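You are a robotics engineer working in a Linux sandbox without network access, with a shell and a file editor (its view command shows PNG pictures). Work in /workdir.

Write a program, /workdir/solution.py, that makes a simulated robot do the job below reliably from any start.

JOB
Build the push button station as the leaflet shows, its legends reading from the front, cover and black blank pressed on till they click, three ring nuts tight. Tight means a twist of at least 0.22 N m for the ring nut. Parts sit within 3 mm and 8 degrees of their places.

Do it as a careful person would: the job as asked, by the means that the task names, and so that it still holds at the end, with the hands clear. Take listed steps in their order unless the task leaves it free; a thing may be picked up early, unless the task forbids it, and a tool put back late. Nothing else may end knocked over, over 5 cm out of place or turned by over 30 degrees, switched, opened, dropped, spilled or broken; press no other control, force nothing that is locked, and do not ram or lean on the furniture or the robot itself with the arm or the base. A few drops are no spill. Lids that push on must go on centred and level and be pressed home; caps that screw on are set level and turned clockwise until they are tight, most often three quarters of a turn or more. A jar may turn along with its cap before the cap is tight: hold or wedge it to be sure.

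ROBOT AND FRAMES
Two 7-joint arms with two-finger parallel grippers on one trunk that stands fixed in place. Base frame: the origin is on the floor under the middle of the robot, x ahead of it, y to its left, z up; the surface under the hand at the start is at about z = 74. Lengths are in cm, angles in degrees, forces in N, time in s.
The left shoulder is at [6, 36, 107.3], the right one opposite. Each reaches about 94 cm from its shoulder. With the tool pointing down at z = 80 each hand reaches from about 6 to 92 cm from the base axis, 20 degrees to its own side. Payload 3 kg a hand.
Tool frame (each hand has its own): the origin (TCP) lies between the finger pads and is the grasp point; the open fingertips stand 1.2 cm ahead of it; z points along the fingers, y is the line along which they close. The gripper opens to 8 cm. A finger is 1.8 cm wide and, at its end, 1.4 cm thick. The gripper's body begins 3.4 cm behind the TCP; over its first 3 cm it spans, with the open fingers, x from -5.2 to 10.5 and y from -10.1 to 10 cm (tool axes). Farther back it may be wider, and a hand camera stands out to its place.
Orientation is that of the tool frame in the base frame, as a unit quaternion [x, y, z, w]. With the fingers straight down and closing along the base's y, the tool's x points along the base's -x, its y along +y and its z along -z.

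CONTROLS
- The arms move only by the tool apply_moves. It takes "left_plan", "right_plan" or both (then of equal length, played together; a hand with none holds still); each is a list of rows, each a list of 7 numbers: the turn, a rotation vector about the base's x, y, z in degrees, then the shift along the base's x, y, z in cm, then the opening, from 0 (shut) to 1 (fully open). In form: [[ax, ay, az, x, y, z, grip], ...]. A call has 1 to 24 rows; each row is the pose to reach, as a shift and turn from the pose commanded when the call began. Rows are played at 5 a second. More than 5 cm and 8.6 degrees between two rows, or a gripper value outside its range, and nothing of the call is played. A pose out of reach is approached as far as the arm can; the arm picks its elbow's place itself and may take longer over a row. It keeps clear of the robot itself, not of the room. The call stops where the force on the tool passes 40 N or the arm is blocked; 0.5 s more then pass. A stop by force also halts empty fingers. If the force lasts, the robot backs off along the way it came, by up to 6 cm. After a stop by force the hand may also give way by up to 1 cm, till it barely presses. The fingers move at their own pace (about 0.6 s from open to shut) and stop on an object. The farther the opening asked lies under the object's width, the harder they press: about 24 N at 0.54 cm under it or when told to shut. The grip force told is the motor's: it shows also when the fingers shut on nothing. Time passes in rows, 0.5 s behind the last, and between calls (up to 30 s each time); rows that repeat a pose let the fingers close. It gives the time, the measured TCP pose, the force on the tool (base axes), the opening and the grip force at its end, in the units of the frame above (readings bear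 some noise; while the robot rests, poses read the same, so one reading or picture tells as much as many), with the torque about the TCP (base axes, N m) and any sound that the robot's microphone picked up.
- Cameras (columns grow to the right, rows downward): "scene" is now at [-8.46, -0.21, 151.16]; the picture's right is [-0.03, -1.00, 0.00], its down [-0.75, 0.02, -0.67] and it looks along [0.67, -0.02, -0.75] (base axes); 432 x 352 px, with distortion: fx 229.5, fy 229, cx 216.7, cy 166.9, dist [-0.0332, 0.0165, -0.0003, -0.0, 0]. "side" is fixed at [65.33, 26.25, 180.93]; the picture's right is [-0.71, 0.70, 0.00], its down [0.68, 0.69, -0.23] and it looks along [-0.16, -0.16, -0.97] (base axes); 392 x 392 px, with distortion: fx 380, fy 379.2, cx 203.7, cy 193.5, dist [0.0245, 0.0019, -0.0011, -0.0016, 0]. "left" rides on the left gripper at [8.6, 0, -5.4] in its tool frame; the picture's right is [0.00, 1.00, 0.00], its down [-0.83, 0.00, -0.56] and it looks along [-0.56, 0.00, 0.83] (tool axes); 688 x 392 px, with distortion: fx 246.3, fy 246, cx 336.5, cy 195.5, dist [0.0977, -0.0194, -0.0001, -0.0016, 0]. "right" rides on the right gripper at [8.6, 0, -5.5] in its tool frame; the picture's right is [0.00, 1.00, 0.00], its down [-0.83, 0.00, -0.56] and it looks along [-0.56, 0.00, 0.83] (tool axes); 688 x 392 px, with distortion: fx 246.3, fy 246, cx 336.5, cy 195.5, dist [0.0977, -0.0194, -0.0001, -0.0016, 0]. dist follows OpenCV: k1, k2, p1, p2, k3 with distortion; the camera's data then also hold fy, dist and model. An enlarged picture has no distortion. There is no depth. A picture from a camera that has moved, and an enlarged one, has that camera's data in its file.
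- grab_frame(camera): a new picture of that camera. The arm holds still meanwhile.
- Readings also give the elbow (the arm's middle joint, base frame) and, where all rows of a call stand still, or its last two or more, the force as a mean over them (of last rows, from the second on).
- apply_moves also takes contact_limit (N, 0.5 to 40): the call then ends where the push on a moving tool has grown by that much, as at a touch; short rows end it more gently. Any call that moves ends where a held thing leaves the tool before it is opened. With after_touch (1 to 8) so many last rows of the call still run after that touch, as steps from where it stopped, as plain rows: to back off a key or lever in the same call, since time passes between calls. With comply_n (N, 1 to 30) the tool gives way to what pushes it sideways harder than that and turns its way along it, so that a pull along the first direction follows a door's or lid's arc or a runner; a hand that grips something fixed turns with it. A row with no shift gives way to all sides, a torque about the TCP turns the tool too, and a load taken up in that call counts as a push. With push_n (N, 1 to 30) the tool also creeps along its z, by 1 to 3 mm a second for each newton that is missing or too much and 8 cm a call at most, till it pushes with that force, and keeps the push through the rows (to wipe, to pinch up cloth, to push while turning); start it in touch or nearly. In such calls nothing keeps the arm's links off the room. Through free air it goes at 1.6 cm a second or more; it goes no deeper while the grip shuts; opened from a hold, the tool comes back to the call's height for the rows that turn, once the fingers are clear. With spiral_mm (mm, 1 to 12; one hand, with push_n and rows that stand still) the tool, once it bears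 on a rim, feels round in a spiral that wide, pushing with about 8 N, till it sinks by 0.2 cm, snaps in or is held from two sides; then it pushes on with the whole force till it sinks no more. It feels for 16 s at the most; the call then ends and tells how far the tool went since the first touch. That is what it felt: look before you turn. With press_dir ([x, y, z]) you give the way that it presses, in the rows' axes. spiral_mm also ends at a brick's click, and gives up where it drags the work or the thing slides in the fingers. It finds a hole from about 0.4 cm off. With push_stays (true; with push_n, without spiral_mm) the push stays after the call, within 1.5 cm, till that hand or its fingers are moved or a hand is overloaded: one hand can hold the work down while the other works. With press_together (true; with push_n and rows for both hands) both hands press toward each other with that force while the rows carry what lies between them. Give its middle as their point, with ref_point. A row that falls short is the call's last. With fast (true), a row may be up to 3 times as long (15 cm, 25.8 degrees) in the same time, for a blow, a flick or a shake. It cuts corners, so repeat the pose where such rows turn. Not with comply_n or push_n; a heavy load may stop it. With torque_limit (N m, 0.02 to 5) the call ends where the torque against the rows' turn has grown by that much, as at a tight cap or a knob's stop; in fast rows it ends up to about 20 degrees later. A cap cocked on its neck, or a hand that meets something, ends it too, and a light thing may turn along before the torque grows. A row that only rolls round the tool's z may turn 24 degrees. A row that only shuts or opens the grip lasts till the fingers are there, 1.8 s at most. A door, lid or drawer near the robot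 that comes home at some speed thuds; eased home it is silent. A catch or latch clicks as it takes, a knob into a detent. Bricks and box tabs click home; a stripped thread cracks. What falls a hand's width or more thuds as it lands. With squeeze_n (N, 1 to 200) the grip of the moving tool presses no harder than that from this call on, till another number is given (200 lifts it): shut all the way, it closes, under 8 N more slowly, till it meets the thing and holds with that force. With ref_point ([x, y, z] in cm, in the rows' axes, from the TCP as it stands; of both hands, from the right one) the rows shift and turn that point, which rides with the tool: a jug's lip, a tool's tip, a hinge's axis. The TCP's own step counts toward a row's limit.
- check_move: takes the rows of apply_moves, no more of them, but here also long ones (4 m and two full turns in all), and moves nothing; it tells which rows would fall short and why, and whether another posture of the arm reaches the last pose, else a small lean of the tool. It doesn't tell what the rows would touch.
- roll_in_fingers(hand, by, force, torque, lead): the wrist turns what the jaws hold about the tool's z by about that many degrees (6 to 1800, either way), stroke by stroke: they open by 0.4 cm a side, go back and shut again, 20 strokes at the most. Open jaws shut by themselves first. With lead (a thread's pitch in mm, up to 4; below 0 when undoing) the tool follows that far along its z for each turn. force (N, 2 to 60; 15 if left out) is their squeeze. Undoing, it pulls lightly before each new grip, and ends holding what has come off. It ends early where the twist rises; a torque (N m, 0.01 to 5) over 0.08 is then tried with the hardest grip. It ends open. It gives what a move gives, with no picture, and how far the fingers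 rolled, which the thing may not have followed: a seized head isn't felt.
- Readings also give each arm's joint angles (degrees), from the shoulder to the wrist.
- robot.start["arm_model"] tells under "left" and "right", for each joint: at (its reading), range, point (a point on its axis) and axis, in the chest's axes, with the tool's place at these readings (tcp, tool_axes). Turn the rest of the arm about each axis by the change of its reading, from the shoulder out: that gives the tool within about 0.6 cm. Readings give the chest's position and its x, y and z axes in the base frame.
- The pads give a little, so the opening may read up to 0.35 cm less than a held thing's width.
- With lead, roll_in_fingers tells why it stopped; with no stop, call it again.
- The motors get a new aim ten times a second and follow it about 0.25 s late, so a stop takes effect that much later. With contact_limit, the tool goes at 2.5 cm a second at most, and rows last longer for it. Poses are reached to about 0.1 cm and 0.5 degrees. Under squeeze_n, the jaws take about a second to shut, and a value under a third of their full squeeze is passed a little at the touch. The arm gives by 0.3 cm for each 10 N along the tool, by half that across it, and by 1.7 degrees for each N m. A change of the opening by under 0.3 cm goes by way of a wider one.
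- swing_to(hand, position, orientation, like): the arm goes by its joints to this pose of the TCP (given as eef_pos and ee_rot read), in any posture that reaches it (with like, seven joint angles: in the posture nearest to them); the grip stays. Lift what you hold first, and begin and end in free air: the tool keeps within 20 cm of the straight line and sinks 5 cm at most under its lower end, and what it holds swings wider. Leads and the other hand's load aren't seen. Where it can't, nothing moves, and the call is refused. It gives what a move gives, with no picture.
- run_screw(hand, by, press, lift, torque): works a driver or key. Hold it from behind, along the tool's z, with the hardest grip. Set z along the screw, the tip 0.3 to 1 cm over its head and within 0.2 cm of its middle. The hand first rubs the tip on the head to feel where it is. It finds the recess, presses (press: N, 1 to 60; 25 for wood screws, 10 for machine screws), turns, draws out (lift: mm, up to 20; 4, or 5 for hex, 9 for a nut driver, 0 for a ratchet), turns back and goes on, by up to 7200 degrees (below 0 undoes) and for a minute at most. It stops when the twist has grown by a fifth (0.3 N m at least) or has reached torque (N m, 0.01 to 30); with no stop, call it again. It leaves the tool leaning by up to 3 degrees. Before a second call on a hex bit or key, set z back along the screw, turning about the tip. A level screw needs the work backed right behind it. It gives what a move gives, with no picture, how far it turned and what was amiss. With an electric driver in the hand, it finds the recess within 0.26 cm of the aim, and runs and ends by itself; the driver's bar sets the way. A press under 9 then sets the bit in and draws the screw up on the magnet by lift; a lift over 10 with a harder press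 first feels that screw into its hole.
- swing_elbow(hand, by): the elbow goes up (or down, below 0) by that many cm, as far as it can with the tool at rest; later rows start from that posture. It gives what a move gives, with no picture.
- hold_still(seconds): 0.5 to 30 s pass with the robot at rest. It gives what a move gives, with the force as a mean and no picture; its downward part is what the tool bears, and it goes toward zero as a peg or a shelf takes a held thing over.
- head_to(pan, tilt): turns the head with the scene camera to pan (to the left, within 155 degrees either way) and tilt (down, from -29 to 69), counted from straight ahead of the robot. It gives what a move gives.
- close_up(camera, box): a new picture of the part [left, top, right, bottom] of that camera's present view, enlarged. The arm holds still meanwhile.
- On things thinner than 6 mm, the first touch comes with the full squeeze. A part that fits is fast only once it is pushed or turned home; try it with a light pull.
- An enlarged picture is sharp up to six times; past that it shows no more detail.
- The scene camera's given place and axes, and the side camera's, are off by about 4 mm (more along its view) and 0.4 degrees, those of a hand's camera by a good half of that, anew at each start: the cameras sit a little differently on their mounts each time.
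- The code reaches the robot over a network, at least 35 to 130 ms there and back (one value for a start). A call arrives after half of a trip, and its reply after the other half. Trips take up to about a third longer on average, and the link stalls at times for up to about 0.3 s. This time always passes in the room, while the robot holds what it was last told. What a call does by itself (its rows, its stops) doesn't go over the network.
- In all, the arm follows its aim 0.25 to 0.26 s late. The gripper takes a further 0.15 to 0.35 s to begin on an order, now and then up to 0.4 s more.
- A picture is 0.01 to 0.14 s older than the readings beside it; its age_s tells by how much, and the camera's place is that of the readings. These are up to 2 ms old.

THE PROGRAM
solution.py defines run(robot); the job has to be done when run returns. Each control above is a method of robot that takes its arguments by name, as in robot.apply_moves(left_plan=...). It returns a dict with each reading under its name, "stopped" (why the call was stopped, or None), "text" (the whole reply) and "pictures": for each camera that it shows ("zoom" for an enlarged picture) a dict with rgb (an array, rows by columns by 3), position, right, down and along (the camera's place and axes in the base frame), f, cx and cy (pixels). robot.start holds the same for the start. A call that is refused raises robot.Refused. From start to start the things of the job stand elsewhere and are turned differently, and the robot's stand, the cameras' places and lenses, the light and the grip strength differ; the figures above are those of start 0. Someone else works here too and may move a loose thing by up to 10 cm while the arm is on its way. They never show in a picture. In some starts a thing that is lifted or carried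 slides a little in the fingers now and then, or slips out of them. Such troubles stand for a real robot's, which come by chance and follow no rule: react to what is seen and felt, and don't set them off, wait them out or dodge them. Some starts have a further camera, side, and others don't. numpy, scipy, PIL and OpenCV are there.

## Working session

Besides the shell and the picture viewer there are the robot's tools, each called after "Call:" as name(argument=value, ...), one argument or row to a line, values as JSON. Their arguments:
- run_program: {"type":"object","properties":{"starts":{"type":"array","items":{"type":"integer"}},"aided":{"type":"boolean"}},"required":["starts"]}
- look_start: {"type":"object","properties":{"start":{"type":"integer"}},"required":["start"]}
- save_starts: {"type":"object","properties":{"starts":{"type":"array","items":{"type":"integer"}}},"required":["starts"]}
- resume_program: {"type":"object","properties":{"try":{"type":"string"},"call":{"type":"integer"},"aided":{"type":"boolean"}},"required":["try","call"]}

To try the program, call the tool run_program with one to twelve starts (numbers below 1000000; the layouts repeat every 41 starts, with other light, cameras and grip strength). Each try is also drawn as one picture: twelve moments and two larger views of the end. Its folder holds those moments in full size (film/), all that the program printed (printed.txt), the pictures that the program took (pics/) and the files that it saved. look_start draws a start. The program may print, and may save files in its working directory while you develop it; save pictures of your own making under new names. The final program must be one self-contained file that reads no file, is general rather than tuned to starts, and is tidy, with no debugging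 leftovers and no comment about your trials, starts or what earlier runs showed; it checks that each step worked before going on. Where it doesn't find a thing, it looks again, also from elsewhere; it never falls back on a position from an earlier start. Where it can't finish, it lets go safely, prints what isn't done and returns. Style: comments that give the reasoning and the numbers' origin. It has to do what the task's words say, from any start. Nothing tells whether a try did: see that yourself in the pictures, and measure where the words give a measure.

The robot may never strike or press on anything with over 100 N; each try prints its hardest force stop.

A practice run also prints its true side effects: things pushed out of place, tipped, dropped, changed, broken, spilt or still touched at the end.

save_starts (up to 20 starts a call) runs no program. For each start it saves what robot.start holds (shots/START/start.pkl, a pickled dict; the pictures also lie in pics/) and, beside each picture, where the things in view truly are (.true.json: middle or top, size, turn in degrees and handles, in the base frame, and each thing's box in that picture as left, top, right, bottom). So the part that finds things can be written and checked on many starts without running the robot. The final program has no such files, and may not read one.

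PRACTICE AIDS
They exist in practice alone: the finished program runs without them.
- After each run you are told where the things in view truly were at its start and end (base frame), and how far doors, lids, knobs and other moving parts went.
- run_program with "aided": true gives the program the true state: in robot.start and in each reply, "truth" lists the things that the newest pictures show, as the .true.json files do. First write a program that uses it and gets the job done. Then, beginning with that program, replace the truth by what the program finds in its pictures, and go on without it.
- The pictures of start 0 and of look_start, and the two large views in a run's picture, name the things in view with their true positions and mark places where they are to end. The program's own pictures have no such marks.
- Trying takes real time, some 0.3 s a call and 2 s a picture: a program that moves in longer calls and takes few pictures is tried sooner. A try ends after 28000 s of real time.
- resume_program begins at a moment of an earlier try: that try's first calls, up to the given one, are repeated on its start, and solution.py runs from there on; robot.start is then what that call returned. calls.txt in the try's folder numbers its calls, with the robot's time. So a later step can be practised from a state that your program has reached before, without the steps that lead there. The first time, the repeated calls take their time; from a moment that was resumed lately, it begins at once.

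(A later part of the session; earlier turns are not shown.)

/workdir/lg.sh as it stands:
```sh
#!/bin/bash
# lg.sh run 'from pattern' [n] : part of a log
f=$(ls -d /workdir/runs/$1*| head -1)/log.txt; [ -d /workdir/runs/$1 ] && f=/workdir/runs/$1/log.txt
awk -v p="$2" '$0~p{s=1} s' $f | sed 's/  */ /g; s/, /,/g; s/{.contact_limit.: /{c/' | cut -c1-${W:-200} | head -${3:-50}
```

```bash
cd /workdir; W=230 ./lg.sh 024_start6 'FIT blank' 45; echo; W=230 ./lg.sh 024_start4 'FIT blank' 60
```

```text
[325 798s] FIT blank (wall 798)
[325 798s] LOCATE blank (wall 798)
[327 802s] travel.move r 14 [52.17 7.12 86.58] y-0.1 l0.3 F [-0.6,0.2,-0.2] Tz -0.03 w 5.7 J [54,30,-12,109,9,42,37] 
[328 802s] picture v53 tool differs [0. 0.03 0.01] 0.08
[328 802s] sight#136 blank v53 [0.6,0.57] [55.11 7.1 74.74] h179.1 t0.1 err [ 0.11 0.1 -0.1 ] true y-90.0 t0
[328 802s] CHOOSE blank right (wall 800)
[329 802s] plan right pick [55.11 7.09 76.84] y89.1 l0.1 place [ 42.59 -22.73 81.13] y0.0 l0.0 FINAL
[329 802s] GRIP blank (wall 801)
[330 807s] travel.move r 17 [55.16 7.04 83.36] y88.8 l0.4 F [-0.5,0.7,0.5] Tz -0.03 w 5.0 J [38,36,4,103,-4,40,-45] 
[331 807s] picture v54 tool differs [0.05 0.03 0.02] 0.18
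[331 807s] fit#137 grip blank v[54] q0.73 d[-0.12 -0.04 0.17] r[ 0.52 -0.09 1.43] -> [54.99 7.07 74.91] h-179.5 t0.6 err [-0.01 0.06 0.07] true y-90.0 t0
[331 807s] fit#138 best_fit blank v[53,54] q0.65 d[-0.12 -0.04 0. ] r[ 0. -0. 1.7] -> [54.99 7.06 74.9 ] h-179.2 t0.0 err [-0.01 0.06 0.06] true y-90.0 t0
[331 807s] fit#139 wide blank v[53,54] q0.67 d[-0.12 -0.02 0.15] r[ 0.77 -0.04 1.71] -> [54.99 7.09 74.89] h-179.2 t0.8 err [-0.01 0.08 0.05] true y-90.0 t0
[332 808s] grip.move r 2 [54.99 6.84 80.67] y91.2 l0.4 F [0.8,0.6,0.2] Tz 0.01 w 5.0 
[333 811s] grip.feel r 10 {c4} [54.93 7.23 76.85] y90.6 l0.3 F [0.2,0.1,0.7] Tz 0.0 w 5.0 
[334 812s] grip.settle r 2 [55.02 7.12 76.94] y90.6 l0.5 F [-0.8,-0.4,-0.5] Tz 0.0 w 5.0 
[335 814s] grip.shut r 1 [55.02 7.12 76.93] y90.6 l0.5 F [-1.5,0.2,0.4] Tz 0.02 w 3.67 
[335 814s] INSERT blank (wall 806)
[336 815s] lift.move r 3 [54.99 6.93 79.41] y90.6 l0.4 F [0.1,-0.3,-0.5] Tz 0.01 w 3.67 
[338 820s] carry.move r 19 [ 42.64 -22.62 84.86] y0.1 l0.4 F [-1.0,0.4,0.4] Tz 0.01 w 3.59 
[339 820s] picture v55 tool differs [-0.02 0.03 0.01] 0.13
[339 820s] fit#140 best_fit blank v[55] q0.61 d[0.05 0.07 0.01] r[ 0.14 -0.09 0.05] -> [ 42.52 -22.52 82.83] h90.3 t0.3 err [ 0.02 0.07 -0.01] true y168.0 t0
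[339 820s] fit#141 wide blank v[55] q0.61 d[ 0.03 0.07 -0.28] r[ 0.3 -0.26 0.04] -> [ 42.54 -22.53 82.82] h90.3 t0.3 err [ 0.03 0.07 -0.02] true y168.0 t0
[339 820s] fit#142 see_station station v[55] q0.56 d[-0.03 0.06 0.05] r[-0. 0. -0.05] -> [ 42.95 -12.89 74.95] h-0.0 t0.0 err [-0.05 0.11 0.05] true y-90.0 t0
[340 821s] lower.move r 2 [ 42.65 -22.7 84.97] y-0.3 l0.6 F [0.5,0.6,0.1] Tz -0.02 w 3.59 
[341 823s] lower.feel r 8 {c4} [ 42.72 -22.74 82.22] y0.1 l0.6 F [-0.3,0.0,-0.9] Tz 0.01 w 3.59 
[342 824s] lower.settle r 2 [ 42.62 -22.77 82.21] y-0.3 l0.4 F [-0.3,0.3,-0.3] Tz 0.02 w 3.59 
[343 825s] lower.settle r 2 [ 42.69 -22.7 82.17] y0.1 l0.5 F [0.3,0.1,0.2] Tz -0.02 w 3.59 
[344 826s] lower.settle r 2 [ 42.7 -22.7 82.17] y0.2 l0.8 F [0.1,0.3,0.1] Tz 0.05 w 3.59 
[345 827s] lower.settle r 2 [ 42.69 -22.71 82.17] y-0.3 l0.3 F [-0.3,0.0,1.2] Tz 0.0 w 3.59 
[346 828s] lower.settle r 2 [ 42.7 -22.83 82.06] y-0.3 l0.5 F [-0.3,-0.3,-0.5] Tz -0.01 w 3.59 
[347 830s] lower.feel r 10 {c4} [ 42.62 -22.66 81.61] y-0.3 l0.5 F [0.3,-0.3,0.2] Tz 0.0 w 3.59 STOP row 6 (right hand): contact 
[348 831s] lower.press r 6 {'push_n': 5,'press_dir': [0,0,-1]} [ 42.69 -22.74 81.15] y-0.0 l0.4 F [4.9,-2.5,1.4] Tz 0.06 w 3.59 {'heard': 'snap'}
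[348 831s] FASTEN blank right (wall 819)
[349 834s] fasten.press r 10 {'push_n': 20,'press_dir': [0,0,-1]} [ 42.71 -22.72 81.08] y-0.0 l0.4 F [-2.5,-4.3,20.4] Tz 0.03 w 3.59 {'heard': 'pop'}
[350 836s] fasten.press r 10 {'push_n': 30,'press_dir': [0,0,-1]} [ 42.74 -22.73 80.98] y-0.0 l0.2 F [-3.3,-5.5,29.0] Tz 0.08 w 3.57 {'heard': 'snap'}
[351 838s] let_go.open r 1 [ 42.74 -22.73 81.01] y-0.0 l0.2 F [-0.4,0.1,-0.5] Tz 0.02 w 4.36 
[352 840s] fasten.let_go r 5 [ 42.65 -22.8 83.32] y0.1 l0.5 F [-1.0,-0.5,-1.5] Tz 0.01 w 4.36 
[353 841s] let_go.move r 4 [ 42.45 -22.67 86.27] y0.1 l0.5 F [0.3,0.5,0.2] Tz 0.01 w 4.36 
[353 841s] CHECK blank right (wall 834)
[354 841s] picture v56 tool differs [-0. 0.03 -0.01] 0.09
[354 841s] fit#143 see_station station v[56] q0.62 d[0.01 0.02 0.04] r[ 0. -0. -0.] -> [ 42.96 -12.86 74.94] h-0.0 t0.0 err [-0.04 0.14 0.04] true y-90.0 t0
[354 841s] fit#144 best_fit blank v[56] q0.72 d[ 0.09 -0.01 -0.01] r[-0.01 -0.14 0.21] -> [ 42.65 -22.65 79.02] h90.2 t0.1 err [ 0.04 0.05 -0.02] true y167.0 t0
[354 841s] fit#145 wide blank v[56] q0.72 d[ 0.11 -0.01 -0.04] r[ 0. -0.45 0.12] -> [ 42.67 -22.65 78.99] h90.1 t0.5 err [ 0.06 0.05 -0.05] true y167.0 t0
[355 845s] travel.move r 15 [ 29.06 -63.15 105.34] y-0.1 l0.3 F [-0.3,0.0,-0.9] Tz 0.0 w 4.36 J [-4,-45,-42,152,-31,68,-24] 

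[289 735s] FIT blank (wall 789)
[289 735s] LOCATE blank (wall 789)
[290 740s] travel.move r 20 [ 28.93 -62.97 105.4 ] y-0.1 l0.0 F [-0.1,-0.6,0.2] Tz -0.02 w 5.74 J [-26,-37,-23,154,-15,62,-37] 
[292 744s] travel.move l 17 [60.84 20.15 86.5 ] y0.0 l0.2 F [-1.0,0.2,-0.2] Tz 0.01 w 6.4 J [23,22,-7,123,4,36,13] 
[293 744s] picture v53 tool differs [0.04 0. 0.04] 0.05
[293 744s] sight#136 blank v53 [0.65,0.65] [63.35 20.16 74.86] h128.2 t0.1 err [0.15 0.06 0.02] true y-4.0 t0
[293 744s] CHOOSE blank left (wall 794)
[294 744s] plan left pick [63.34 20.16 76.96] y-21.8 l0.1 place [52.58 -7.88 81.13] y0.1 l0.0 FINAL
[294 744s] GRIP blank (wall 795)
[295 748s] travel.move l 8 [63.31 20.16 83.48] y-21.7 l0.1 F [0.8,0.0,0.1] Tz -0.01 w 5.0 J [20,28,-4,118,4,34,-9] 
[296 748s] picture v54 tool differs [-0.01 0.03 0.01] 0.11
[296 748s] fit#137 grip blank v[54] q0.69 d[-0.06 0. 0.1 ] r[-0.04 0.11 -0.89] -> [63.29 20.16 74.97] h127.3 t0.0 err [0.09 0.06 0.13] true y-4.0 t0
[296 748s] fit#138 best_fit blank v[53,54] q0.67 d[-0.03 -0.01 0.01] r[-0. -0. -0.81] -> [63.32 20.15 74.91] h127.4 t0.0 err [0.12 0.05 0.07] true y-4.0 t0
[296 748s] fit#139 wide blank v[53,54] q0.70 d[-0.06 0. 0.1 ] r[-0.06 0.1 -0.98] -> [63.29 20.16 74.96] h127.2 t0.0 err [0.09 0.06 0.12] true y-4.0 t0
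[297 749s] grip.move l 2 [63.32 20.06 80.51] y-22.7 l0.1 F [-0.5,0.1,0.5] Tz -0.04 w 5.0 
[298 751s] grip.feel l 9 {c4} [63.35 20.2 76.98] y-22.7 l0.2 F [0.0,0.0,0.9] Tz 0.0 w 5.0 
[299 753s] grip.shut l 1 [63.34 20.19 76.98] y-22.7 l0.2 F [-0.9,-0.2,0.4] Tz 0.0 w 3.58 
[299 753s] INSERT blank (wall 798)
[300 754s] lift.move l 3 [63.3 20.19 79.43] y-22.8 l0.2 F [0.1,0.1,-0.4] Tz -0.01 w 3.58 
[302 760s] carry.move l 23 [52.6 -7.87 85.27] y-0.2 l0.2 F [-0.4,0.1,-0.1] Tz 0.01 w 3.58 
[303 760s] picture v55 tool differs [0. 0.03 0.03] 0.06
[303 760s] fit#140 best_fit blank v[55] q0.63 d[-0.07 0.06 -0.07] r[ 0.25 -0.33 0.01] -> [52.67 -7.79 83.29] h149.9 t0.3 err [0.16 0.11 0.05] true y18.0 t1
[303 760s] fit#141 wide blank v[55] q0.66 d[-0.03 0.06 -0.4 ] r[ 0.47 -0.17 0.02] -> [52.63 -7.79 83.32] h149.9 t0.3 err [0.13 0.11 0.08] true y18.0 t1
[303 760s] fit#142 see_station station v[55] q0.54 d[0.09 0.21 0.07] r[-0. -0. 0.14] -> [53.06 2.11 74.97] h0.3 t0.0 err [0.05 0.11 0.07] true y-90.0 t0
[304 761s] lower.move l 2 [52.61 -7.79 85.27] y0.3 l0.4 F [0.4,-0.6,-0.4] Tz 0.04 w 3.58 
[305 763s] lower.feel l 8 {c4} [52.7 -7.72 81.95] y0.3 l0.4 F [0.0,0.0,-0.6] Tz -0.01 w 3.58 
[306 764s] lower.settle l 2 [52.69 -7.74 82.14] y0.3 l0.2 F [-1.1,-0.7,0.2] Tz 0.02 w 3.58 
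[307 765s] lower.settle l 2 [52.67 -7.71 82.09] y0.3 l0.2 F [0.5,-0.2,0.1] Tz -0.01 w 3.58 
[308 766s] lower.settle l 2 [52.66 -7.7 82.03] y-0.2 l0.6 F [0.1,-0.7,-0.2] Tz 0.0 w 3.58 
[309 767s] lower.settle l 2 [52.64 -7.75 82.04] y0.3 l0.4 F [-0.6,-0.2,-0.7] Tz -0.02 w 3.58 
[310 768s] lower.settle l 2 [52.62 -7.76 82.17] y0.3 l0.3 F [0.0,0.9,-0.2] Tz 0.02 w 3.58 
[311 771s] lower.feel l 11 {c4} [52.71 -7.8 81.14] y-0.2 l0.3 F [4.0,-2.2,-1.2] Tz 0.03 w 3.58 STOP row 11 (left hand): contact {'heard': 'snap'}
[311 771s] FASTEN blank left (wall 811)
[312 773s] fasten.press l 10 {'push_n': 20,'press_dir': [0,0,-1]} [52.71 -7.8 81.09] y-0.1 l0.1 F [-4.4,2.7,19.1] Tz 0.05 w 3.58 {'heard': 'pop'}
[313 776s] fasten.press l 10 {'push_n': 30,'press_dir': [0,0,-1]} [52.72 -7.77 81.06] y-0.1 l0.2 F [-6.4,6.9,28.6] Tz 0.05 w 3.58 
[314 777s] let_go.open l 1 [52.8 -7.78 80.98] y-0.1 l0.1 F [-0.5,-0.5,0.2] Tz -0.03 w 4.37 {'heard': 'snap'}
[315 779s] fasten.let_go l 5 [52.56 -7.66 83. ] y-0.1 l0.3 F [0.3,0.4,0.9] Tz 0.01 w 4.37 
[316 780s] let_go.move l 4 [52.65 -7.66 86.03] y-0.1 l0.3 F [-0.6,0.4,0.0] Tz -0.02 w 4.37 
[316 780s] SETBACK Setback the blank did not click
[316 780s] FREE_HANDS (wall 823)
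[316 780s] FIT blank (wall 823)
[316 780s] LOCATE blank (wall 823)
[317 785s] travel.move l 22 [ 28.91 62.9 105.26] y0.1 l0.0 F [0.0,-1.0,-0.1] Tz 0.0 w 4.37 J [0,-48,-45,152,-34,70,-21] 
[319 789s] travel.move r 18 [49.96 -7.59 90.91] y-0.1 l0.0 F [0.1,-0.6,0.1] Tz -0.03 w 5.74 J [9,11,24,132,-7,38,38] 
[320 789s] picture v56 tool differs [ 0.01 0.03 -0.01] 0.02
[320 789s] sight#143 blank v56 [0.26,0.13,0.05] [52.71 -7.82 79.01] h149.3 t0.1 err [ 0.1 -0.02 -0.03] true y17.0 t0
[320 789s] fit#144 spot blank v[56] q0.76 d[ 0.02 -0.15 -0.03] r[-0.03 -0.41 -0.11] -> [52.73 -7.82 79. ] h150.1 t0.4 err [ 0.12 -0.02 -0.04] true y17.0 t0
[320 789s] CHOOSE blank right (wall 828)
[321 789s] plan right pick [52.71 -7.82 81.1 ] y90.1 l0.4 place [52.7 -7.67 81.13] y0.3 l0.0 FINAL
[321 789s] GRIP blank (wall 829)
[322 795s] travel.move r 16 [52.64 -7.77 87.59] y90.2 l0.2 F [0.3,-0.4,-0.1] Tz -0.02 w 4.96 J [-2,20,33,128,-19,36,-46] 
[323 795s] picture v57 tool differs [-0.04 -0.1 -0.02] 0.10
[323 795s] fit#145 grip blank v[57] q0.84 d[-0.08 -0.03 0.08] r[ 0.3 0.28 -0.27] -> [52.64 -7.84 79.07] h149.9 t0.3 err [ 0.04 -0.05 0.03] true y17.0 t0
[323 795s] fit#146 best_fit blank v[56,57] q0.74 d[-0.09 -0.01 0.01] r[ 0. -0. -0.13] -> [52.64 -7.83 79.04] h150.0 t0.0 err [ 0.04 -0.03 -0. ] true y17.0 t0
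[323 795s] fit#147 wide blank v[56,57] q0.78 d[-0.08 -0.02 0.07] r[ 0.39 0.28 -0.19] -> [52.64 -7.84 79.07] h149.9 t0.4 err [ 0.04 -0.04 0.03] true y17.0 t0
[324 796s] grip.move r 2 [52.65 -7.9 84.67] y90.2 l0.2 F [-0.5,-0.3,0.2] Tz -0.03 w 4.96 
[325 798s] grip.feel r 9 {c4} [52.66 -7.79 81.17] y90.2 l0.3 F [-0.2,0.4,0.2] Tz -0.01 w 4.96 
[326 800s] grip.shut r 1 [52.63 -7.84 81.15] y90.2 l0.2 F [-1.6,0.2,-0.6] Tz -0.02 w 3.59 
[326 800s] FASTEN blank right (wall 834)
[327 802s] fasten.press r 10 {'push_n': 20,'press_dir': [0,0,-1]} [52.67 -7.82 81.11] y90.2 l0.2 F [-6.1,-4.3,17.3] Tz 0.05 w 3.59 {'heard': 'pop'}
```

View /workdir/runs/024_start6/film.png

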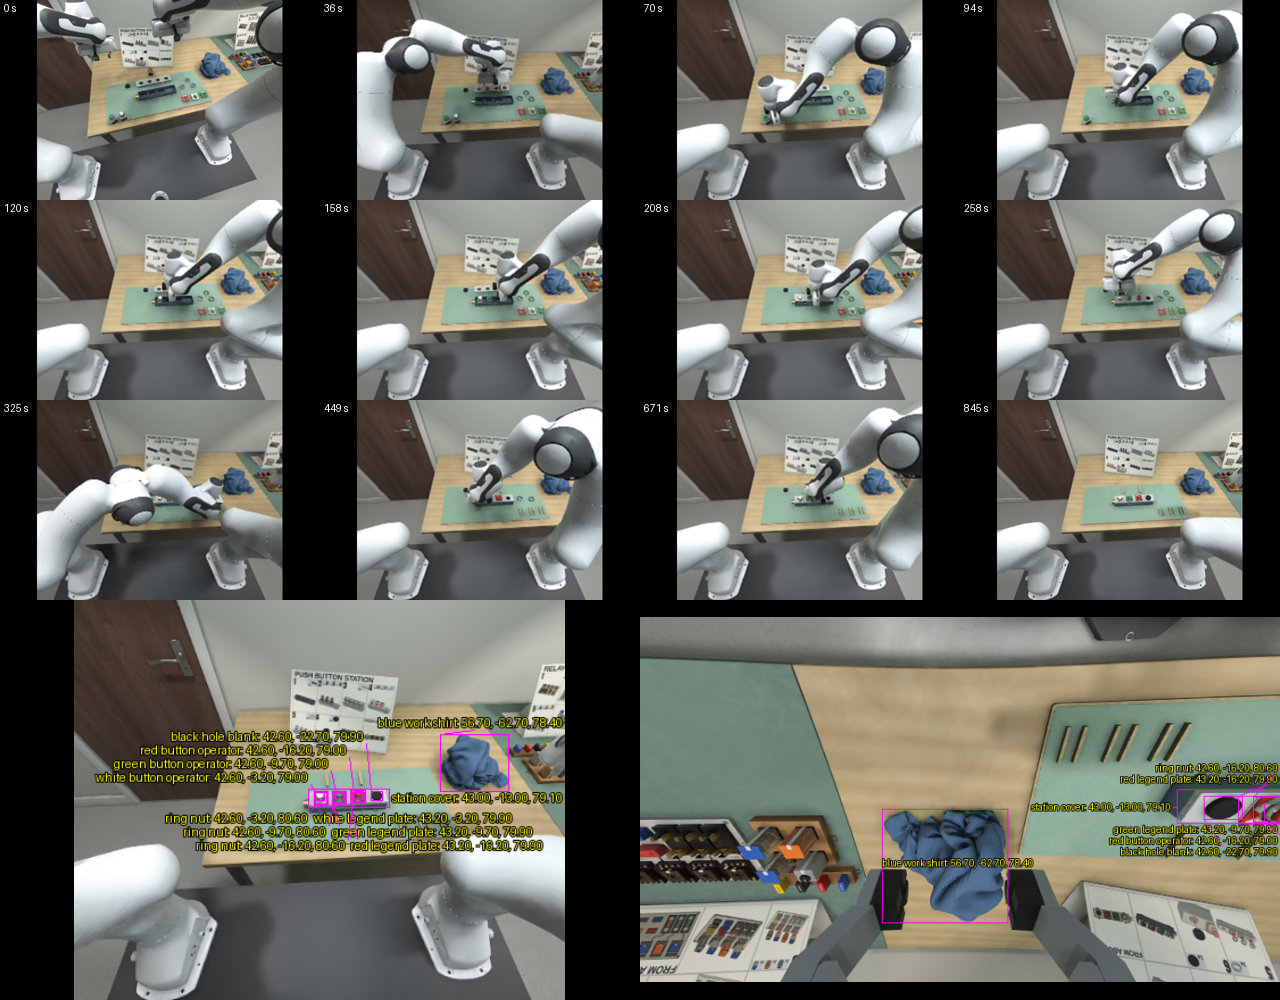

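```bash
cd /workdir; for s in 1 3 4 6; do echo == $s; grep -E "heard|^\[[0-9]+ [0-9]+s\] FIT|SETBACK| roll " runs/024_start$s/log.txt | sed -E "s/\(wall.*//; s/\{'contact_limit.*STOP[^{]*//; s/\[ *[-0-9. ]+\] y.*w [0-9.]+//; s/, 'press_dir[^}]*//; s/'stopped': //; s/the twist at the wrist rose to the//" | awk '/FIT cover/{s=1} s' | cut -c1-170 | grep -v "FIT .* plate" | head -32; done
```

```text
== 1
[110 182s] FIT cover 
[134 216s]   lower.press r 6 {'push_n': 5}  (right hand): it sank and bears again, or is held from two sides {'the right tool went since the first touch': [0.0, 0.0, -0.0
[213 337s] FIT white nut 
[238 417s]   roll 720 [47.68, 6.72, 81.74] {None, 't': 416.9, 'fingers rolled': 720.0, 'strokes': 5} w 5.76
[239 455s]   roll 720 [47.61, 6.75, 81.68] {'it has come off its thread and is still held', 't': 455.3, 'heard': 'pop', 'fingers rolled': 351.0, 'strokes': 4} w 4.01
[240 458s]   roll 720 [47.62, 6.75, 81.68] {'it has come off its thread and is still held', 't': 458.2, 'fingers rolled': 1.0, 'strokes': 1} w 3.96
[243 462s] SETBACK Setback the white nut did not get tight
[243 462s] FIT white nut 
[253 482s]   grip.shut l 1     {'heard': 'snap'}
[255 497s]   roll 720 [47.54, 6.57, 81.52] {' torque asked for', 't': 496.7, 'fingers rolled': 2.0, 'strokes': 2} w 5.75
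[259 500s] FIT green nut 
[286 598s]   roll 720 [47.61, 0.33, 81.74] {None, 't': 598.3, 'fingers rolled': 720.0, 'strokes': 6} w 5.75
[287 648s]   roll 720 [47.57, 0.31, 81.73] {' torque asked for', 't': 647.9, 'fingers rolled': 349.0, 'strokes': 5} w 5.75
[291 652s] FIT red nut 
[316 744s]   roll 720 [47.55, -6.3, 81.55] {None, 't': 743.7, 'fingers rolled': 720.0, 'strokes': 6} w 5.72
[317 794s]   roll 720 [47.57, -6.23, 81.43] {' torque asked for', 't': 793.5, 'fingers rolled': 360.0, 'strokes': 5} w 5.76
[321 797s] FIT blank 
[346 838s]   fasten.press l 10 {'push_n': 20}    {'heard': 'snap, pop'}
[348 842s]   let_go.open l 1     {'heard': 'pop, snap'}
[350 845s] SETBACK Setback the blank did not click
[350 845s] FIT blank 
[364 876s]   fasten.press r 10 {'push_n': 20}    {'heard': 'snap, pop'}
[366 881s]   let_go.open r 1     {'heard': 'snap'}
[368 884s] SETBACK Setback the blank did not click
[368 884s] FIT blank 
[380 902s]   lift.move r 3     {'heard': 'pop'}
[408 944s]   lower.feel r 11 {'heard': 'snap'}
[409 946s]   fasten.press r 10 {'push_n': 20}    {'heard': 'pop'}
[411 951s]   let_go.open r 1     {'heard': 'snap'}
[413 954s] SETBACK Setback the blank did not click
[413 954s] FIT blank 
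[425 970s]   lift.move r 3     {'heard': 'pop'}
== 3
[108 182s] FIT cover 
[132 222s]   lower.press r 6 {'push_n': 5}  (right hand): it sank and bears again, or is held from two sides {'the right tool went since the first touch': [-0.12, 0.02, -
[211 335s] FIT white nut 
[223 356s] SETBACK Setback the white nut slipped out of the fingers
[224 357s] FIT white nut 
[245 433s]   roll 720 [52.63, 6.8, 81.75] {None, 't': 433.0, 'fingers rolled': 720.0, 'strokes': 5} w 5.75
[246 479s]   roll 720 [52.56, 6.75, 81.76] {' torque asked for', 't': 478.7, 'fingers rolled': 366.0, 'strokes': 4} w 5.73
[250 482s] FIT green nut 
[261 502s] SETBACK Setback the fingers shut to 0.0 cm on the green nut
[263 507s] FIT green nut 
[286 594s]   roll 720 [52.55, 0.21, 81.59] {None, 't': 594.0, 'fingers rolled': 720.0, 'strokes': 6} w 5.79
[287 640s]   roll 720 [52.49, 0.34, 81.63] {' torque asked for', 't': 640.2, 'fingers rolled': 349.0, 'strokes': 5} w 5.79
[291 645s] FIT red nut 
[312 733s]   roll 720 [52.53, -6.3, 81.62] {None, 't': 733.2, 'fingers rolled': 720.0, 'strokes': 6} w 5.78
[313 779s]   roll 720 [52.6, -6.24, 81.61] {' torque asked for', 't': 779.2, 'fingers rolled': 360.0, 'strokes': 5} w 5.79
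[317 784s] FIT blank 
[341 825s]   lower.press l 6 {'push_n': 5}  (left hand): it sank and bears again, or is held from two sides {'the left tool went since the first touch': [-0.04, 0.08, -0.
[342 828s]   fasten.press l 10 {'push_n': 20}    {'heard': 'pop'}
[344 833s]   let_go.open l 1     {'heard': 'snap'}
[346 836s] SETBACK Setback the blank did not click
[346 836s] FIT blank 
[358 863s]   grip.shut r 1     {'heard': 'pop'}
[359 866s]   fasten.press r 10 {'push_n': 20}    {'heard': 'snap, pop'}
[361 871s]   let_go.open r 1     {'heard': 'snap'}
[363 874s] SETBACK Setback the blank did not click
[363 874s] FIT blank 
[374 890s]   lift.move r 3     {'heard': 'pop'}
[385 906s]   lower.feel r 10 {'heard': 'snap'}
[386 909s]   fasten.press r 10 {'push_n': 20}    {'heard': 'pop'}
[388 914s]   let_go.open r 1     {'heard': 'snap, pop'}
[390 917s] SETBACK Setback the blank did not click
[390 917s] FIT blank 
== 4
[108 172s] FIT cover 
[126 201s]   lower.feel l 23 {'heard': 'snap'}
[202 308s] FIT white nut 
[226 387s]   roll 720 [52.57, 11.73, 81.6] {None, 't': 387.1, 'fingers rolled': 720.0, 'strokes': 5} w 5.75
[227 431s]   roll 720 [52.63, 11.75, 81.52] {'it has come off its thread and is still held', 't': 430.9, 'fingers rolled': 352.0, 'strokes': 4} w 3.77
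[228 443s]   roll 720 [52.61, 11.74, 81.54] {' torque asked for', 't': 443.3, 'fingers rolled': 2.0, 'strokes': 2} w 5.76
[232 447s] FIT green nut 
[254 533s]   roll 720 [52.66, 5.31, 81.56] {None, 't': 533.0, 'fingers rolled': 720.0, 'strokes': 6} w 5.75
[255 578s]   roll 720 [52.61, 5.28, 81.51] {'it has come off its thread and is still held', 't': 577.8, 'fingers rolled': 364.0, 'strokes': 5} w 3.75
[256 590s]   roll 720 [52.58, 5.3, 81.47] {' torque asked for', 't': 590.2, 'fingers rolled': 2.0, 'strokes': 2} w 5.8
[260 594s] FIT red nut 
[284 685s]   roll 720 [52.48, -1.3, 81.72] {None, 't': 684.8, 'fingers rolled': 720.0, 'strokes': 6} w 5.76
[285 732s]   roll 720 [52.58, -1.2, 81.72] {' torque asked for', 't': 731.8, 'fingers rolled': 361.0, 'strokes': 5} w 5.74
[289 735s] FIT blank 
[311 771s]   lower.feel l 11 {'heard': 'snap'}
[312 773s]   fasten.press l 10 {'push_n': 20}    {'heard': 'pop'}
[314 777s]   let_go.open l 1     {'heard': 'snap'}
[316 780s] SETBACK Setback the blank did not click
[316 780s] FIT blank 
[327 802s]   fasten.press r 10 {'push_n': 20}    {'heard': 'pop'}
[329 807s]   let_go.open r 1     {'heard': 'snap'}
[331 810s] SETBACK Setback the blank did not click
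[331 810s] FIT blank 
[341 824s]   grip.shut r 1     {'heard': 'pop'}
[342 827s]   fasten.press r 10 {'push_n': 20}    {'heard': 'snap, pop'}
[344 832s]   let_go.open r 1     {'heard': 'snap'}
[346 834s] SETBACK Setback the blank did not click
[346 834s] FIT blank 
[356 850s]   fasten.press r 10 {'push_n': 20}    {'heard': 'pop'}
[358 854s]   let_go.open r 1     {'heard': 'snap'}
[360 857s] SETBACK Setback the blank did not click
[360 857s] FIT blank 
== 6
[114 178s] FIT cover 
[138 213s]   lower.press r 6 {'push_n': 5}  (right hand): it sank and bears again, or is held from two sides {'the right tool went since the first touch': [-0.08, -0.05, 
[231 348s] FIT white nut 
[258 393s]   roll 720 [42.69, -3.18, 82.3] {'it has come off its thread and is still held', 't': 393.2, 'heard': 'pop', 'fingers rolled': 11.0, 'strokes': 1} w 3.75
[259 449s]   roll 720 [42.57, -3.28, 82.04] {None, 't': 449.4, 'fingers rolled': 720.0, 'strokes': 6} w 5.76
[260 491s]   roll 720 [42.54, -3.35, 81.95] {' torque asked for', 't': 491.3, 'heard': 'snap', 'fingers rolled': 360.0, 'strokes': 5} w 5.71
[264 496s] FIT green nut 
[289 587s]   roll 720 [42.59, -9.78, 81.6] {None, 't': 587.2, 'fingers rolled': 720.0, 'strokes': 6} w 5.78
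[290 636s]   roll 720 [42.6, -9.67, 81.54] {' torque asked for', 't': 636.3, 'fingers rolled': 359.0, 'strokes': 5} w 5.78
[294 641s] FIT red nut 
[319 734s]   roll 720 [42.6, -16.22, 81.58] {None, 't': 734.5, 'fingers rolled': 720.0, 'strokes': 6} w 5.75
[320 782s]   roll 720 [42.61, -16.23, 81.49] {'it has come off its thread and is still held', 't': 781.7, 'fingers rolled': 354.0, 'strokes': 5} w 3.79
[321 794s]   roll 720 [42.62, -16.19, 81.49] {' torque asked for', 't': 794.4, 'fingers rolled': 1.0, 'strokes': 2} w 5.7
[325 798s] FIT blank 
[348 831s]   lower.press r 6 {'push_n': 5}    {'heard': 'snap'}
[349 834s]   fasten.press r 10 {'push_n': 20}    {'heard': 'pop'}
[350 836s]   fasten.press r 10 {'push_n': 30}    {'heard': 'snap'}
```

```bash
cd /workdir; W=200 ./lg.sh 024_start2 'FIT white operator' 60 | grep -v "check\|differs"; echo; W=200 ./lg.sh 024_start7 'FIT green plate' 60| grep -v "check\|differs"
```

```text
[33 61s] FIT white operator (wall 64)
[33 61s] LOCATE white operator (wall 64)
[34 66s] travel.move r 18 [ 29.03 -63.08 105.19] y-0.1 l0.5 F [0.1,-1.0,0.3] Tz 0.0 w 7.98 J [-49,-34,0,154,0,59,-49] 
[36 71s] travel.move l 21 [31.27 -9.57 89.58] y-0.2 l0.2 F [0.2,-0.3,0.4] Tz -0.01 w 8.02 J [104,15,-42,133,17,37,49] 
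[37 71s] sight#16 white operator v13 [0.58,0.58] [34.17 -9.22 74.8 ] h-21.6 t0.6 err [ 0.21 0.08 -0.1 ] true y158.0 t0
[37 71s] CHOOSE white operator left (wall 71)
[38 71s] plan left pick [34.22 -9.21 79.89] y-111.6 l0.6 place [47.62 1.72 80.65] y-0.2 l0.0 FINAL
[38 71s] GRIP white operator (wall 72)
[39 76s] travel.move l 19 [34.29 -9.11 86.22] y-111.6 l0.4 F [0.8,0.5,-0.5] Tz -0.05 w 4.18 J [80,18,-22,131,13,33,-63] 
[40 76s] fit#17 grip white operator v[14] q0.67 d[-0.16 -0.14 0.24] r[ 0.08 -0.64 0.07] -> [34.05 -9.36 75.04] h-21.5 t0.1 err [ 0.04 -0.06 0.14] true y158.0 t0
[40 76s] fit#18 best_fit white operator v[13,14] q0.52 d[-0.06 -0.01 0. ] r[ 0. -0. -0.02] -> [34.12 -9.24 74.9 ] h-21.6 t0.0 err [0.12 0.06 0. ] true y158.0 t0
[40 76s] fit#19 wide white operator v[13,14] q0.53 d[-0.08 -0.01 0.15] r[-0.02 -0.9 -0.03] -> [34.15 -9.23 74.95] h-21.7 t0.3 err [0.13 0.08 0.05] true y158.0 t0
[41 78s] grip.move l 2 [34.14 -9.17 83.46] y-111.6 l0.4 F [-0.3,1.2,0.8] Tz -0.01 w 4.18 
[42 80s] grip.feel l 9 {c4} [34.11 -9.28 80.09] y-111.6 l0.0 F [0.5,0.2,-0.4] Tz 0.0 w 4.18 
[43 82s] grip.shut l 1 [34.16 -9.28 80.1 ] y-111.5 l0.1 F [0.8,0.3,0.0] Tz 0.01 w 2.98 
[43 82s] INSERT white operator (wall 78)
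[44 83s] lift.move l 3 [34.2 -9.34 82.65] y-111.6 l0.0 F [-0.1,-0.7,-1.6] Tz 0.01 w 2.98 
[46 88s] carry.move l 20 [47.58 1.66 86.78] y-0.2 l0.4 F [-0.3,-0.2,-0.4] Tz 0.04 w 0.0 STOP row 20 (left hand): the held thing left the tool 
[46 88s] SETBACK Setback the white operator slipped out of the fingers
[46 88s] FREE_HANDS (wall 83)
[47 89s] free_hands.open l 1 [47.58 1.66 86.78] y-0.2 l0.4 F [0.0,0.9,0.1] Tz -0.03 w 1.03 
[47 89s] FIT white operator (wall 84)
[47 89s] LOCATE white operator (wall 84)
[49 91s] travel.move l 6 [44.25 1.72 90.17] y-0.2 l0.3 F [-0.4,0.1,-0.1] Tz 0.02 w 1.03 J [97,17,-55,134,22,38,26] 
[50 91s] sight#20 white operator v15 [0.45,0.01] [44.5 5.57 76.53] h-140.2 t87.3 err [ 0.21 0.09 -0.11] true y2.0 t88
[50 91s] fit#21 spot white operator v[15] q0.35 d[-0.12 -0.03 -0.5 ] r[0.63 1.53 1.31] -> [47.35 1.7 74.4 ] h90.9 t1.7 err [ 6.54 -3.74 1. ] true y2.0 t88
[50 91s] fit#22 see_neighbours green operator v[15] q0.67 d[-0.47 0.65 0.13] r[-0.49 1.38 2.18] -> [37.59 14.51 74.94] h-37.8 t0.4 err [0.09 0.19 0.04] true y52.0 t0
[50 91s] CHOOSE white operator left (wall 86)
[50 91s] MAKE_ROOM white operator (wall 87)
[50 91s] LOCATE green operator (wall 87)
[51 97s] travel.move l 19 [ 28.95 63. 105.4 ] y0.1 l0.1 F [0.7,0.1,0.2] Tz 0.0 w 1.03 J [23,-73,-58,148,-54,91,-3] 
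[52 100s] swing left [-36.3,-34.6,-12.6,153.8,-8.5,60.3,-42.6] None
[54 105s] travel.move r 23 [34.21 14.39 90.03] y0.1 l0.3 F [0.5,0.7,-0.3] Tz -0.01 w 7.98 J [-58,-41,114,118,48,54,29] 
[55 105s] sight#23 green operator v16 [0.58,0.57] [37.56 14.2 74.85] h-37.7 t0.6 err [ 0.02 -0.1 -0.05] true y52.0 t0
[55 105s] CHOOSE green operator right (wall 96)
[56 105s] plan right pick [37.51 14.2 79.94] y142.3 l0.6 place [38.5 23. 79.99] y120.0 l0.0 STOPOVER
[56 105s] GRIP green operator (wall 100)
[57 113s] travel.move r 23 [37.55 14.37 86.79] y142.3 l0.5 F [-0.1,-0.4,0.5] Tz -0.01 w 4.23 J [-82,-32,139,116,30,42,-104] 
[58 113s] fit#24 grip green operator v[17] q0.75 d[-0.07 0.04 0.07] r[-0.21 0.82 -0.45] -> [37.44 14.22 74.91] h-38.1 t0.4 err [-0.05 -0.07 0.01] true y52.0 t0
[58 113s] fit#25 best_fit green operator v[16,17] q0.68 d[-0.1 0.04 0. ] r[-0. 0. -0.83] -> [37.46 14.24 74.9 ] h-38.5 t0.0 err [-0.04 -0.06 0. ] true y52.0 t0
[58 113s] fit#26 wide green operator v[16,17] q0.70 d[-0.06 0.03 0.09] r[-0.17 0.82 -0.46] -> [37.45 14.21 74.93] h-38.1 t0.3 err [-0.04 -0.08 0.03] true y52.0 t0
[59 114s] grip.move r 2 [37.43 14.17 83.53] y141.5 l0.0 F [-0.1,0.2,-0.8] Tz -0.01 w 4.23 
[60 117s] grip.feel r 9 {c4} [37.53 14.24 79.97] y141.5 l0.0 F [-0.8,-0.7,-0.3] Tz 0.03 w 4.23 
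[61 118s] grip.shut r 1 [37.54 14.25 79.88] y141.5 l0.1 F [-0.2,0.6,0.4] Tz 0.05 w 2.96 
[61 118s] PUT_DOWN right (wall 107)
[62 120s] lift.move r 3 [37.45 14.27 82.41] y141.5 l0.1 F [0.1,0.2,-1.7] Tz -0.01 w 2.96 
[64 122s] carry.move r 11 [38.54 22.95 82.31] y120.1 l0.0 F [-0.3,-0.5,-0.8] Tz 0.02 w 2.96 
[65 126s] put_down.feel r 15 {c3} [38.56 23.01 79.92] y120.1 l0.0 F [0.7,-0.7,0.0] Tz 0.0 w 2.96 STOP row 12 (right hand): contact 
[66 127s] let_go.open r 1 [38.55 23.01 79.92] y120.1 l0.0 F [0.0,-0.7,-0.1] Tz 0.02 w 4.3 
[67 128s] put_down.let_go r 5 [38.59 23.02 83.47] y120.1 l0.0 F [-0.5,0.4,0.8] Tz -0.01 w 4.3 
[68 130s] let_go.move r 4 [38.53 23.04 86.53] y120.1 l0.0 F [-0.3,-1.1,0.0] Tz 0.0 w 4.3 
[68 130s] LOCATE white operator (wall 115)
[70 134s] travel.move r 20 [37.89 5.51 88.7 ] y-0.1 l0.3 F [-0.5,1.0,-0.7] Tz -0.01 w 4.3 J [-56,-40,108,129,53,50,17] 
[71 134s] sight#27 white operator v18 [0.43,0.43] [44.42 5.31 76.62] h-162.3 t88.5 err [ 0.13 -0.14 -0.09] true y2.0 t88
[71 134s] CHOOSE white operator right (wall 119)

[165 255s] FIT green plate (wall 270)
[165 255s] LOCATE green plate (wall 270)
[167 259s] travel.move r 14 [ 36.1 -50.04 87.48] y0.2 l0.4 F [0.1,0.1,-0.6] Tz 0.02 w 5.14 J [-38,-13,15,168,9,24,-32] 
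[168 259s] sight#74 green plate v33 [0.64,0.64] [ 38.89 -49.9 75.91] h0.2 t1.2 err [-0.11 0.1 0.15] true y-90.0 t0
[168 259s] fit#75 see_neighbours white nut v[33] q0.67 d[0.06 0.26 0.02] r[-0.41 0.77 -0.21] -> [ 51.58 -50.46 75.09] h21.9 t0.8 err [-0.21 0.14 0.19] true y-69.0 t0
[168 259s] CHOOSE green plate right (wall 273)
[169 259s] plan right pick [ 38.88 -49.91 76.66] y0.2 l1.2 place [ 48.06 -14.67 80.52] y0.2 l0.0 FINAL
[169 259s] GRIP green plate (wall 274)
[170 262s] travel.move r 6 [ 38.85 -49.91 83.23] y0.2 l1.1 F [0.4,-0.1,-0.1] Tz 0.0 w 5.62 J [-39,1,16,164,3,15,-26] 
[171 262s] fit#76 grip green plate v[34] q0.77 d[ 0. -0.03 -0.08] r[-0.58 0.64 0.21] -> [ 38.89 -49.93 75.84] h0.4 t0.3 err [-0.11 0.07 0.08] true y-90.0 t0
[171 262s] fit#77 best_fit green plate v[33,34] q0.73 d[ 0.02 -0.03 0.01] r[ 0. -0. 0.22] -> [ 38.91 -49.93 75.81] h0.4 t0.0 err [-0.09 0.07 0.05] true y-90.0 t0
[171 262s] fit#78 wide green plate v[33,34] q0.76 d[ 0. -0.03 -0.08] r[-0.62 0.68 0.2 ] -> [ 38.89 -49.93 75.84] h0.4 t0.3 err [-0.11 0.07 0.08] true y-90.0 t0
[172 263s] grip.move r 2 [ 38.9 -49.93 80.07] y0.3 l0.3 F [-0.6,-1.1,1.1] Tz 0.03 w 5.62 
[173 265s] grip.feel r 9 {c4} [ 38.92 -49.99 76.5 ] y0.3 l0.3 F [-0.7,-0.3,0.4] Tz 0.0 w 5.62 
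[174 267s] grip.shut r 1 [ 38.9 -49.96 76.54] y0.3 l0.3 F [0.5,0.9,0.3] Tz 0.01 w 4.32 
[174 267s] INSERT green plate (wall 279)
[175 268s] lift.move r 3 [ 38.81 -50.05 79.03] y0.2 l0.2 F [-0.1,-0.2,-0.1] Tz -0.05 w 4.32 
[177 274s] carry.move r 24 [ 52.78 -16.91 85.41] y0.2 l0.5 F [-1.0,0.3,0.2] Tz 0.0 w 0.0 STOP row 23 (right hand): the held thing left the tool 
[177 274s] SETBACK Setback the green plate slipped out of the fingers
[177 274s] FREE_HANDS (wall 286)
[178 276s] free_hands.open r 1 [ 52.88 -16.99 85.32] y0.2 l0.4 F [0.8,0.0,-0.5] Tz -0.02 w 0.99 
[178 276s] FIT green plate (wall 287)
[178 276s] LOCATE green plate (wall 287)
[180 277s] travel.move r 5 [ 49.84 -17.04 86.87] y-0.1 l0.2 F [-0.2,0.5,-0.1] Tz -0.03 w 0.99 J [1,10,22,142,-7,29,29] 
[181 277s] sight#79 green plate v35 [0.67,0.04] [ 59.04 -21.13 75.21] h0.1 t0.6 err [-0.26 0.17 0.35] true y-90.0 t0
[181 277s] CHOOSE green plate right (wall 289)
[183 282s] travel.move r 17 [ 29.16 -62.88 105.16] y0.1 l0.2 F [-0.3,-0.1,-0.2] Tz 0.05 w 0.99 J [-30,-35,-18,154,-12,61,-39] 
[184 282s] plan left pick [ 59.05 -21.13 76.45] y-179.9 l0.6 place [ 48.06 -14.67 81.01] y-179.8 l0.0 FINAL
[184 282s] GRIP green plate (wall 294)
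[185 288s] travel.move l 24 [ 59.05 -21.17 85.26] y179.8 l0.7 F [0.6,0.5,0.1] Tz 0.01 w 5.61 J [51,60,-6,57,6,64,-135] 
[186 290s] travel.move l 5 [ 59.09 -21.14 82.97] y-179.7 l0.5 F [-0.3,-0.2,0.0] Tz 0.02 w 5.61 J [50,62,-6,57,6,62,-135] 
[187 290s] fit#80 grip green plate v[36] q0.78 d[ 0.37 -0.1 -0.3 ] r[-0.5 -0. 0.48] -> [ 59.41 -21.23 74.91] h0.5 t0.6 err [0.11 0.07 0.05] true y-90.0 t0
[187 290s] fit#81 best_fit green plate v[35,36] q0.80 d[ 0.36 -0.1 -0. ] r[-0. 0. 0.47] -> [ 59.4 -21.22 74.9 ] h0.5 t0.0 err [0.1 0.08 0.04] true y-90.0 t0
[187 290s] fit#82 wide green plate v[35,36] q0.82 d[ 0.35 -0.1 -0.34] r[-0.56 0.23 0.42] -> [ 59.39 -21.22 74.87] h0.5 t0.8 err [0.09 0.08 0.01] true y-90.0 t0
[188 291s] grip.move l 2 [ 59.27 -21.15 79.42] y-179.5 l0.3 F [-0.3,0.1,-0.3] Tz -0.01 w 5.61 
[189 293s] grip.feel l 9 {c4} [ 59.49 -21.27 77.32] y-179.7 l0.1 F [-0.4,0.6,0.4] Tz 0.01 w 5.61 STOP row 9 (left hand): contact 
[189 293s] SETBACK Setback a finger met something on the way to the green plate
[189 293s] FREE_HANDS (wall 301)
[190 296s] free_hands l 6 {c15} [ 59.45 -21.2 83.24] y-179.7 l0.1 F [-0.3,0.3,0.7] Tz 0.02 w 5.61 
[190 296s] FIT green plate (wall 303)
[190 296s] LOCATE green plate (wall 303)
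[191 302s] travel.move l 24 [ 30.06 59.44 104.63] y-7.1 l0.3 F [-0.8,0.3,-0.2] Tz 0.04 w 5.61 J [-6,-46,-36,156,-27,66,-28] 
[192 303s] travel.move l 5 [ 29.15 62.94 105.16] y-0.2 l0.4 F [-0.3,0.4,-0.4] Tz -0.02 w 5.61 J [-7,-43,-39,152,-28,66,-26] 
[194 308s] travel.move r 17 [ 56.33 -21.06 86.62] y0.1 l0.1 F [-0.3,0.3,-0.2] Tz 0.01 w 0.99 J [2,16,14,132,-7,32,22] 
[195 308s] sight#83 green plate v37 [0.64,0.62] [ 59.17 -21.18 75.06] h0.4 t0.2 err [-0.13 0.12 0.2 ] true y-90.0 t0
[195 308s] CHOOSE green plate right (wall 311)
[196 308s] plan right pick [ 59.18 -21.18 76.53] y0.4 l20.2 place [ 48.05 -14.67 81.25] y0.2 l20.0 FINAL
[196 308s] GRIP green plate (wall 312)
[197 311s] travel.move r 8 [ 61.55 -21.45 82.62] y0.3 l20.0 F [0.4,-0.1,-0.3] Tz 0.02 w 5.58 J [1,35,14,105,-4,60,16] 
[198 311s] fit#84 grip green plate v[38] q0.83 d[ 0.09 -0.02 -0.03] r[ 0.11 -0.2 0.09] -> [ 59.27 -21.19 75.02] h0.5 t0.1 err [-0.03 0.11 0.16] true y-90.0 t0
[198 311s] fit#85 best_fit green plate v[37,38] q0.78 d[ 0.14 0. -0. ] r[-0. -0. 0.1] -> [ 59.31 -21.17 74.9 ] h0.5 t0.0 err [0.01 0.13 0.04] true y-90.0 t0
[198 311s] fit#86 wide green plate v[37,38] q0.79 d[ 0.12 0. -0.15] r[-0.49 -1.66 0.07] -> [ 59.3 -21.17 74.9 ] h0.5 t1.6 err [-0.01 0.13 0.04] true y-90.0 t0
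[199 312s] grip.move r 2 [ 60.62 -21.2 79.72] y0.3 l20.0 F [0.4,0.2,-0.1] Tz -0.06 w 5.58 
[200 314s] grip.feel r 9 {c4} [ 59.61 -21.03 77.55] y0.3 l20.0 F [-0.5,-0.1,0.7] Tz 0.03 w 5.58 STOP row 8 (right hand): contact 
[200 314s] SETBACK Setback a finger met something on the way to the green plate
```

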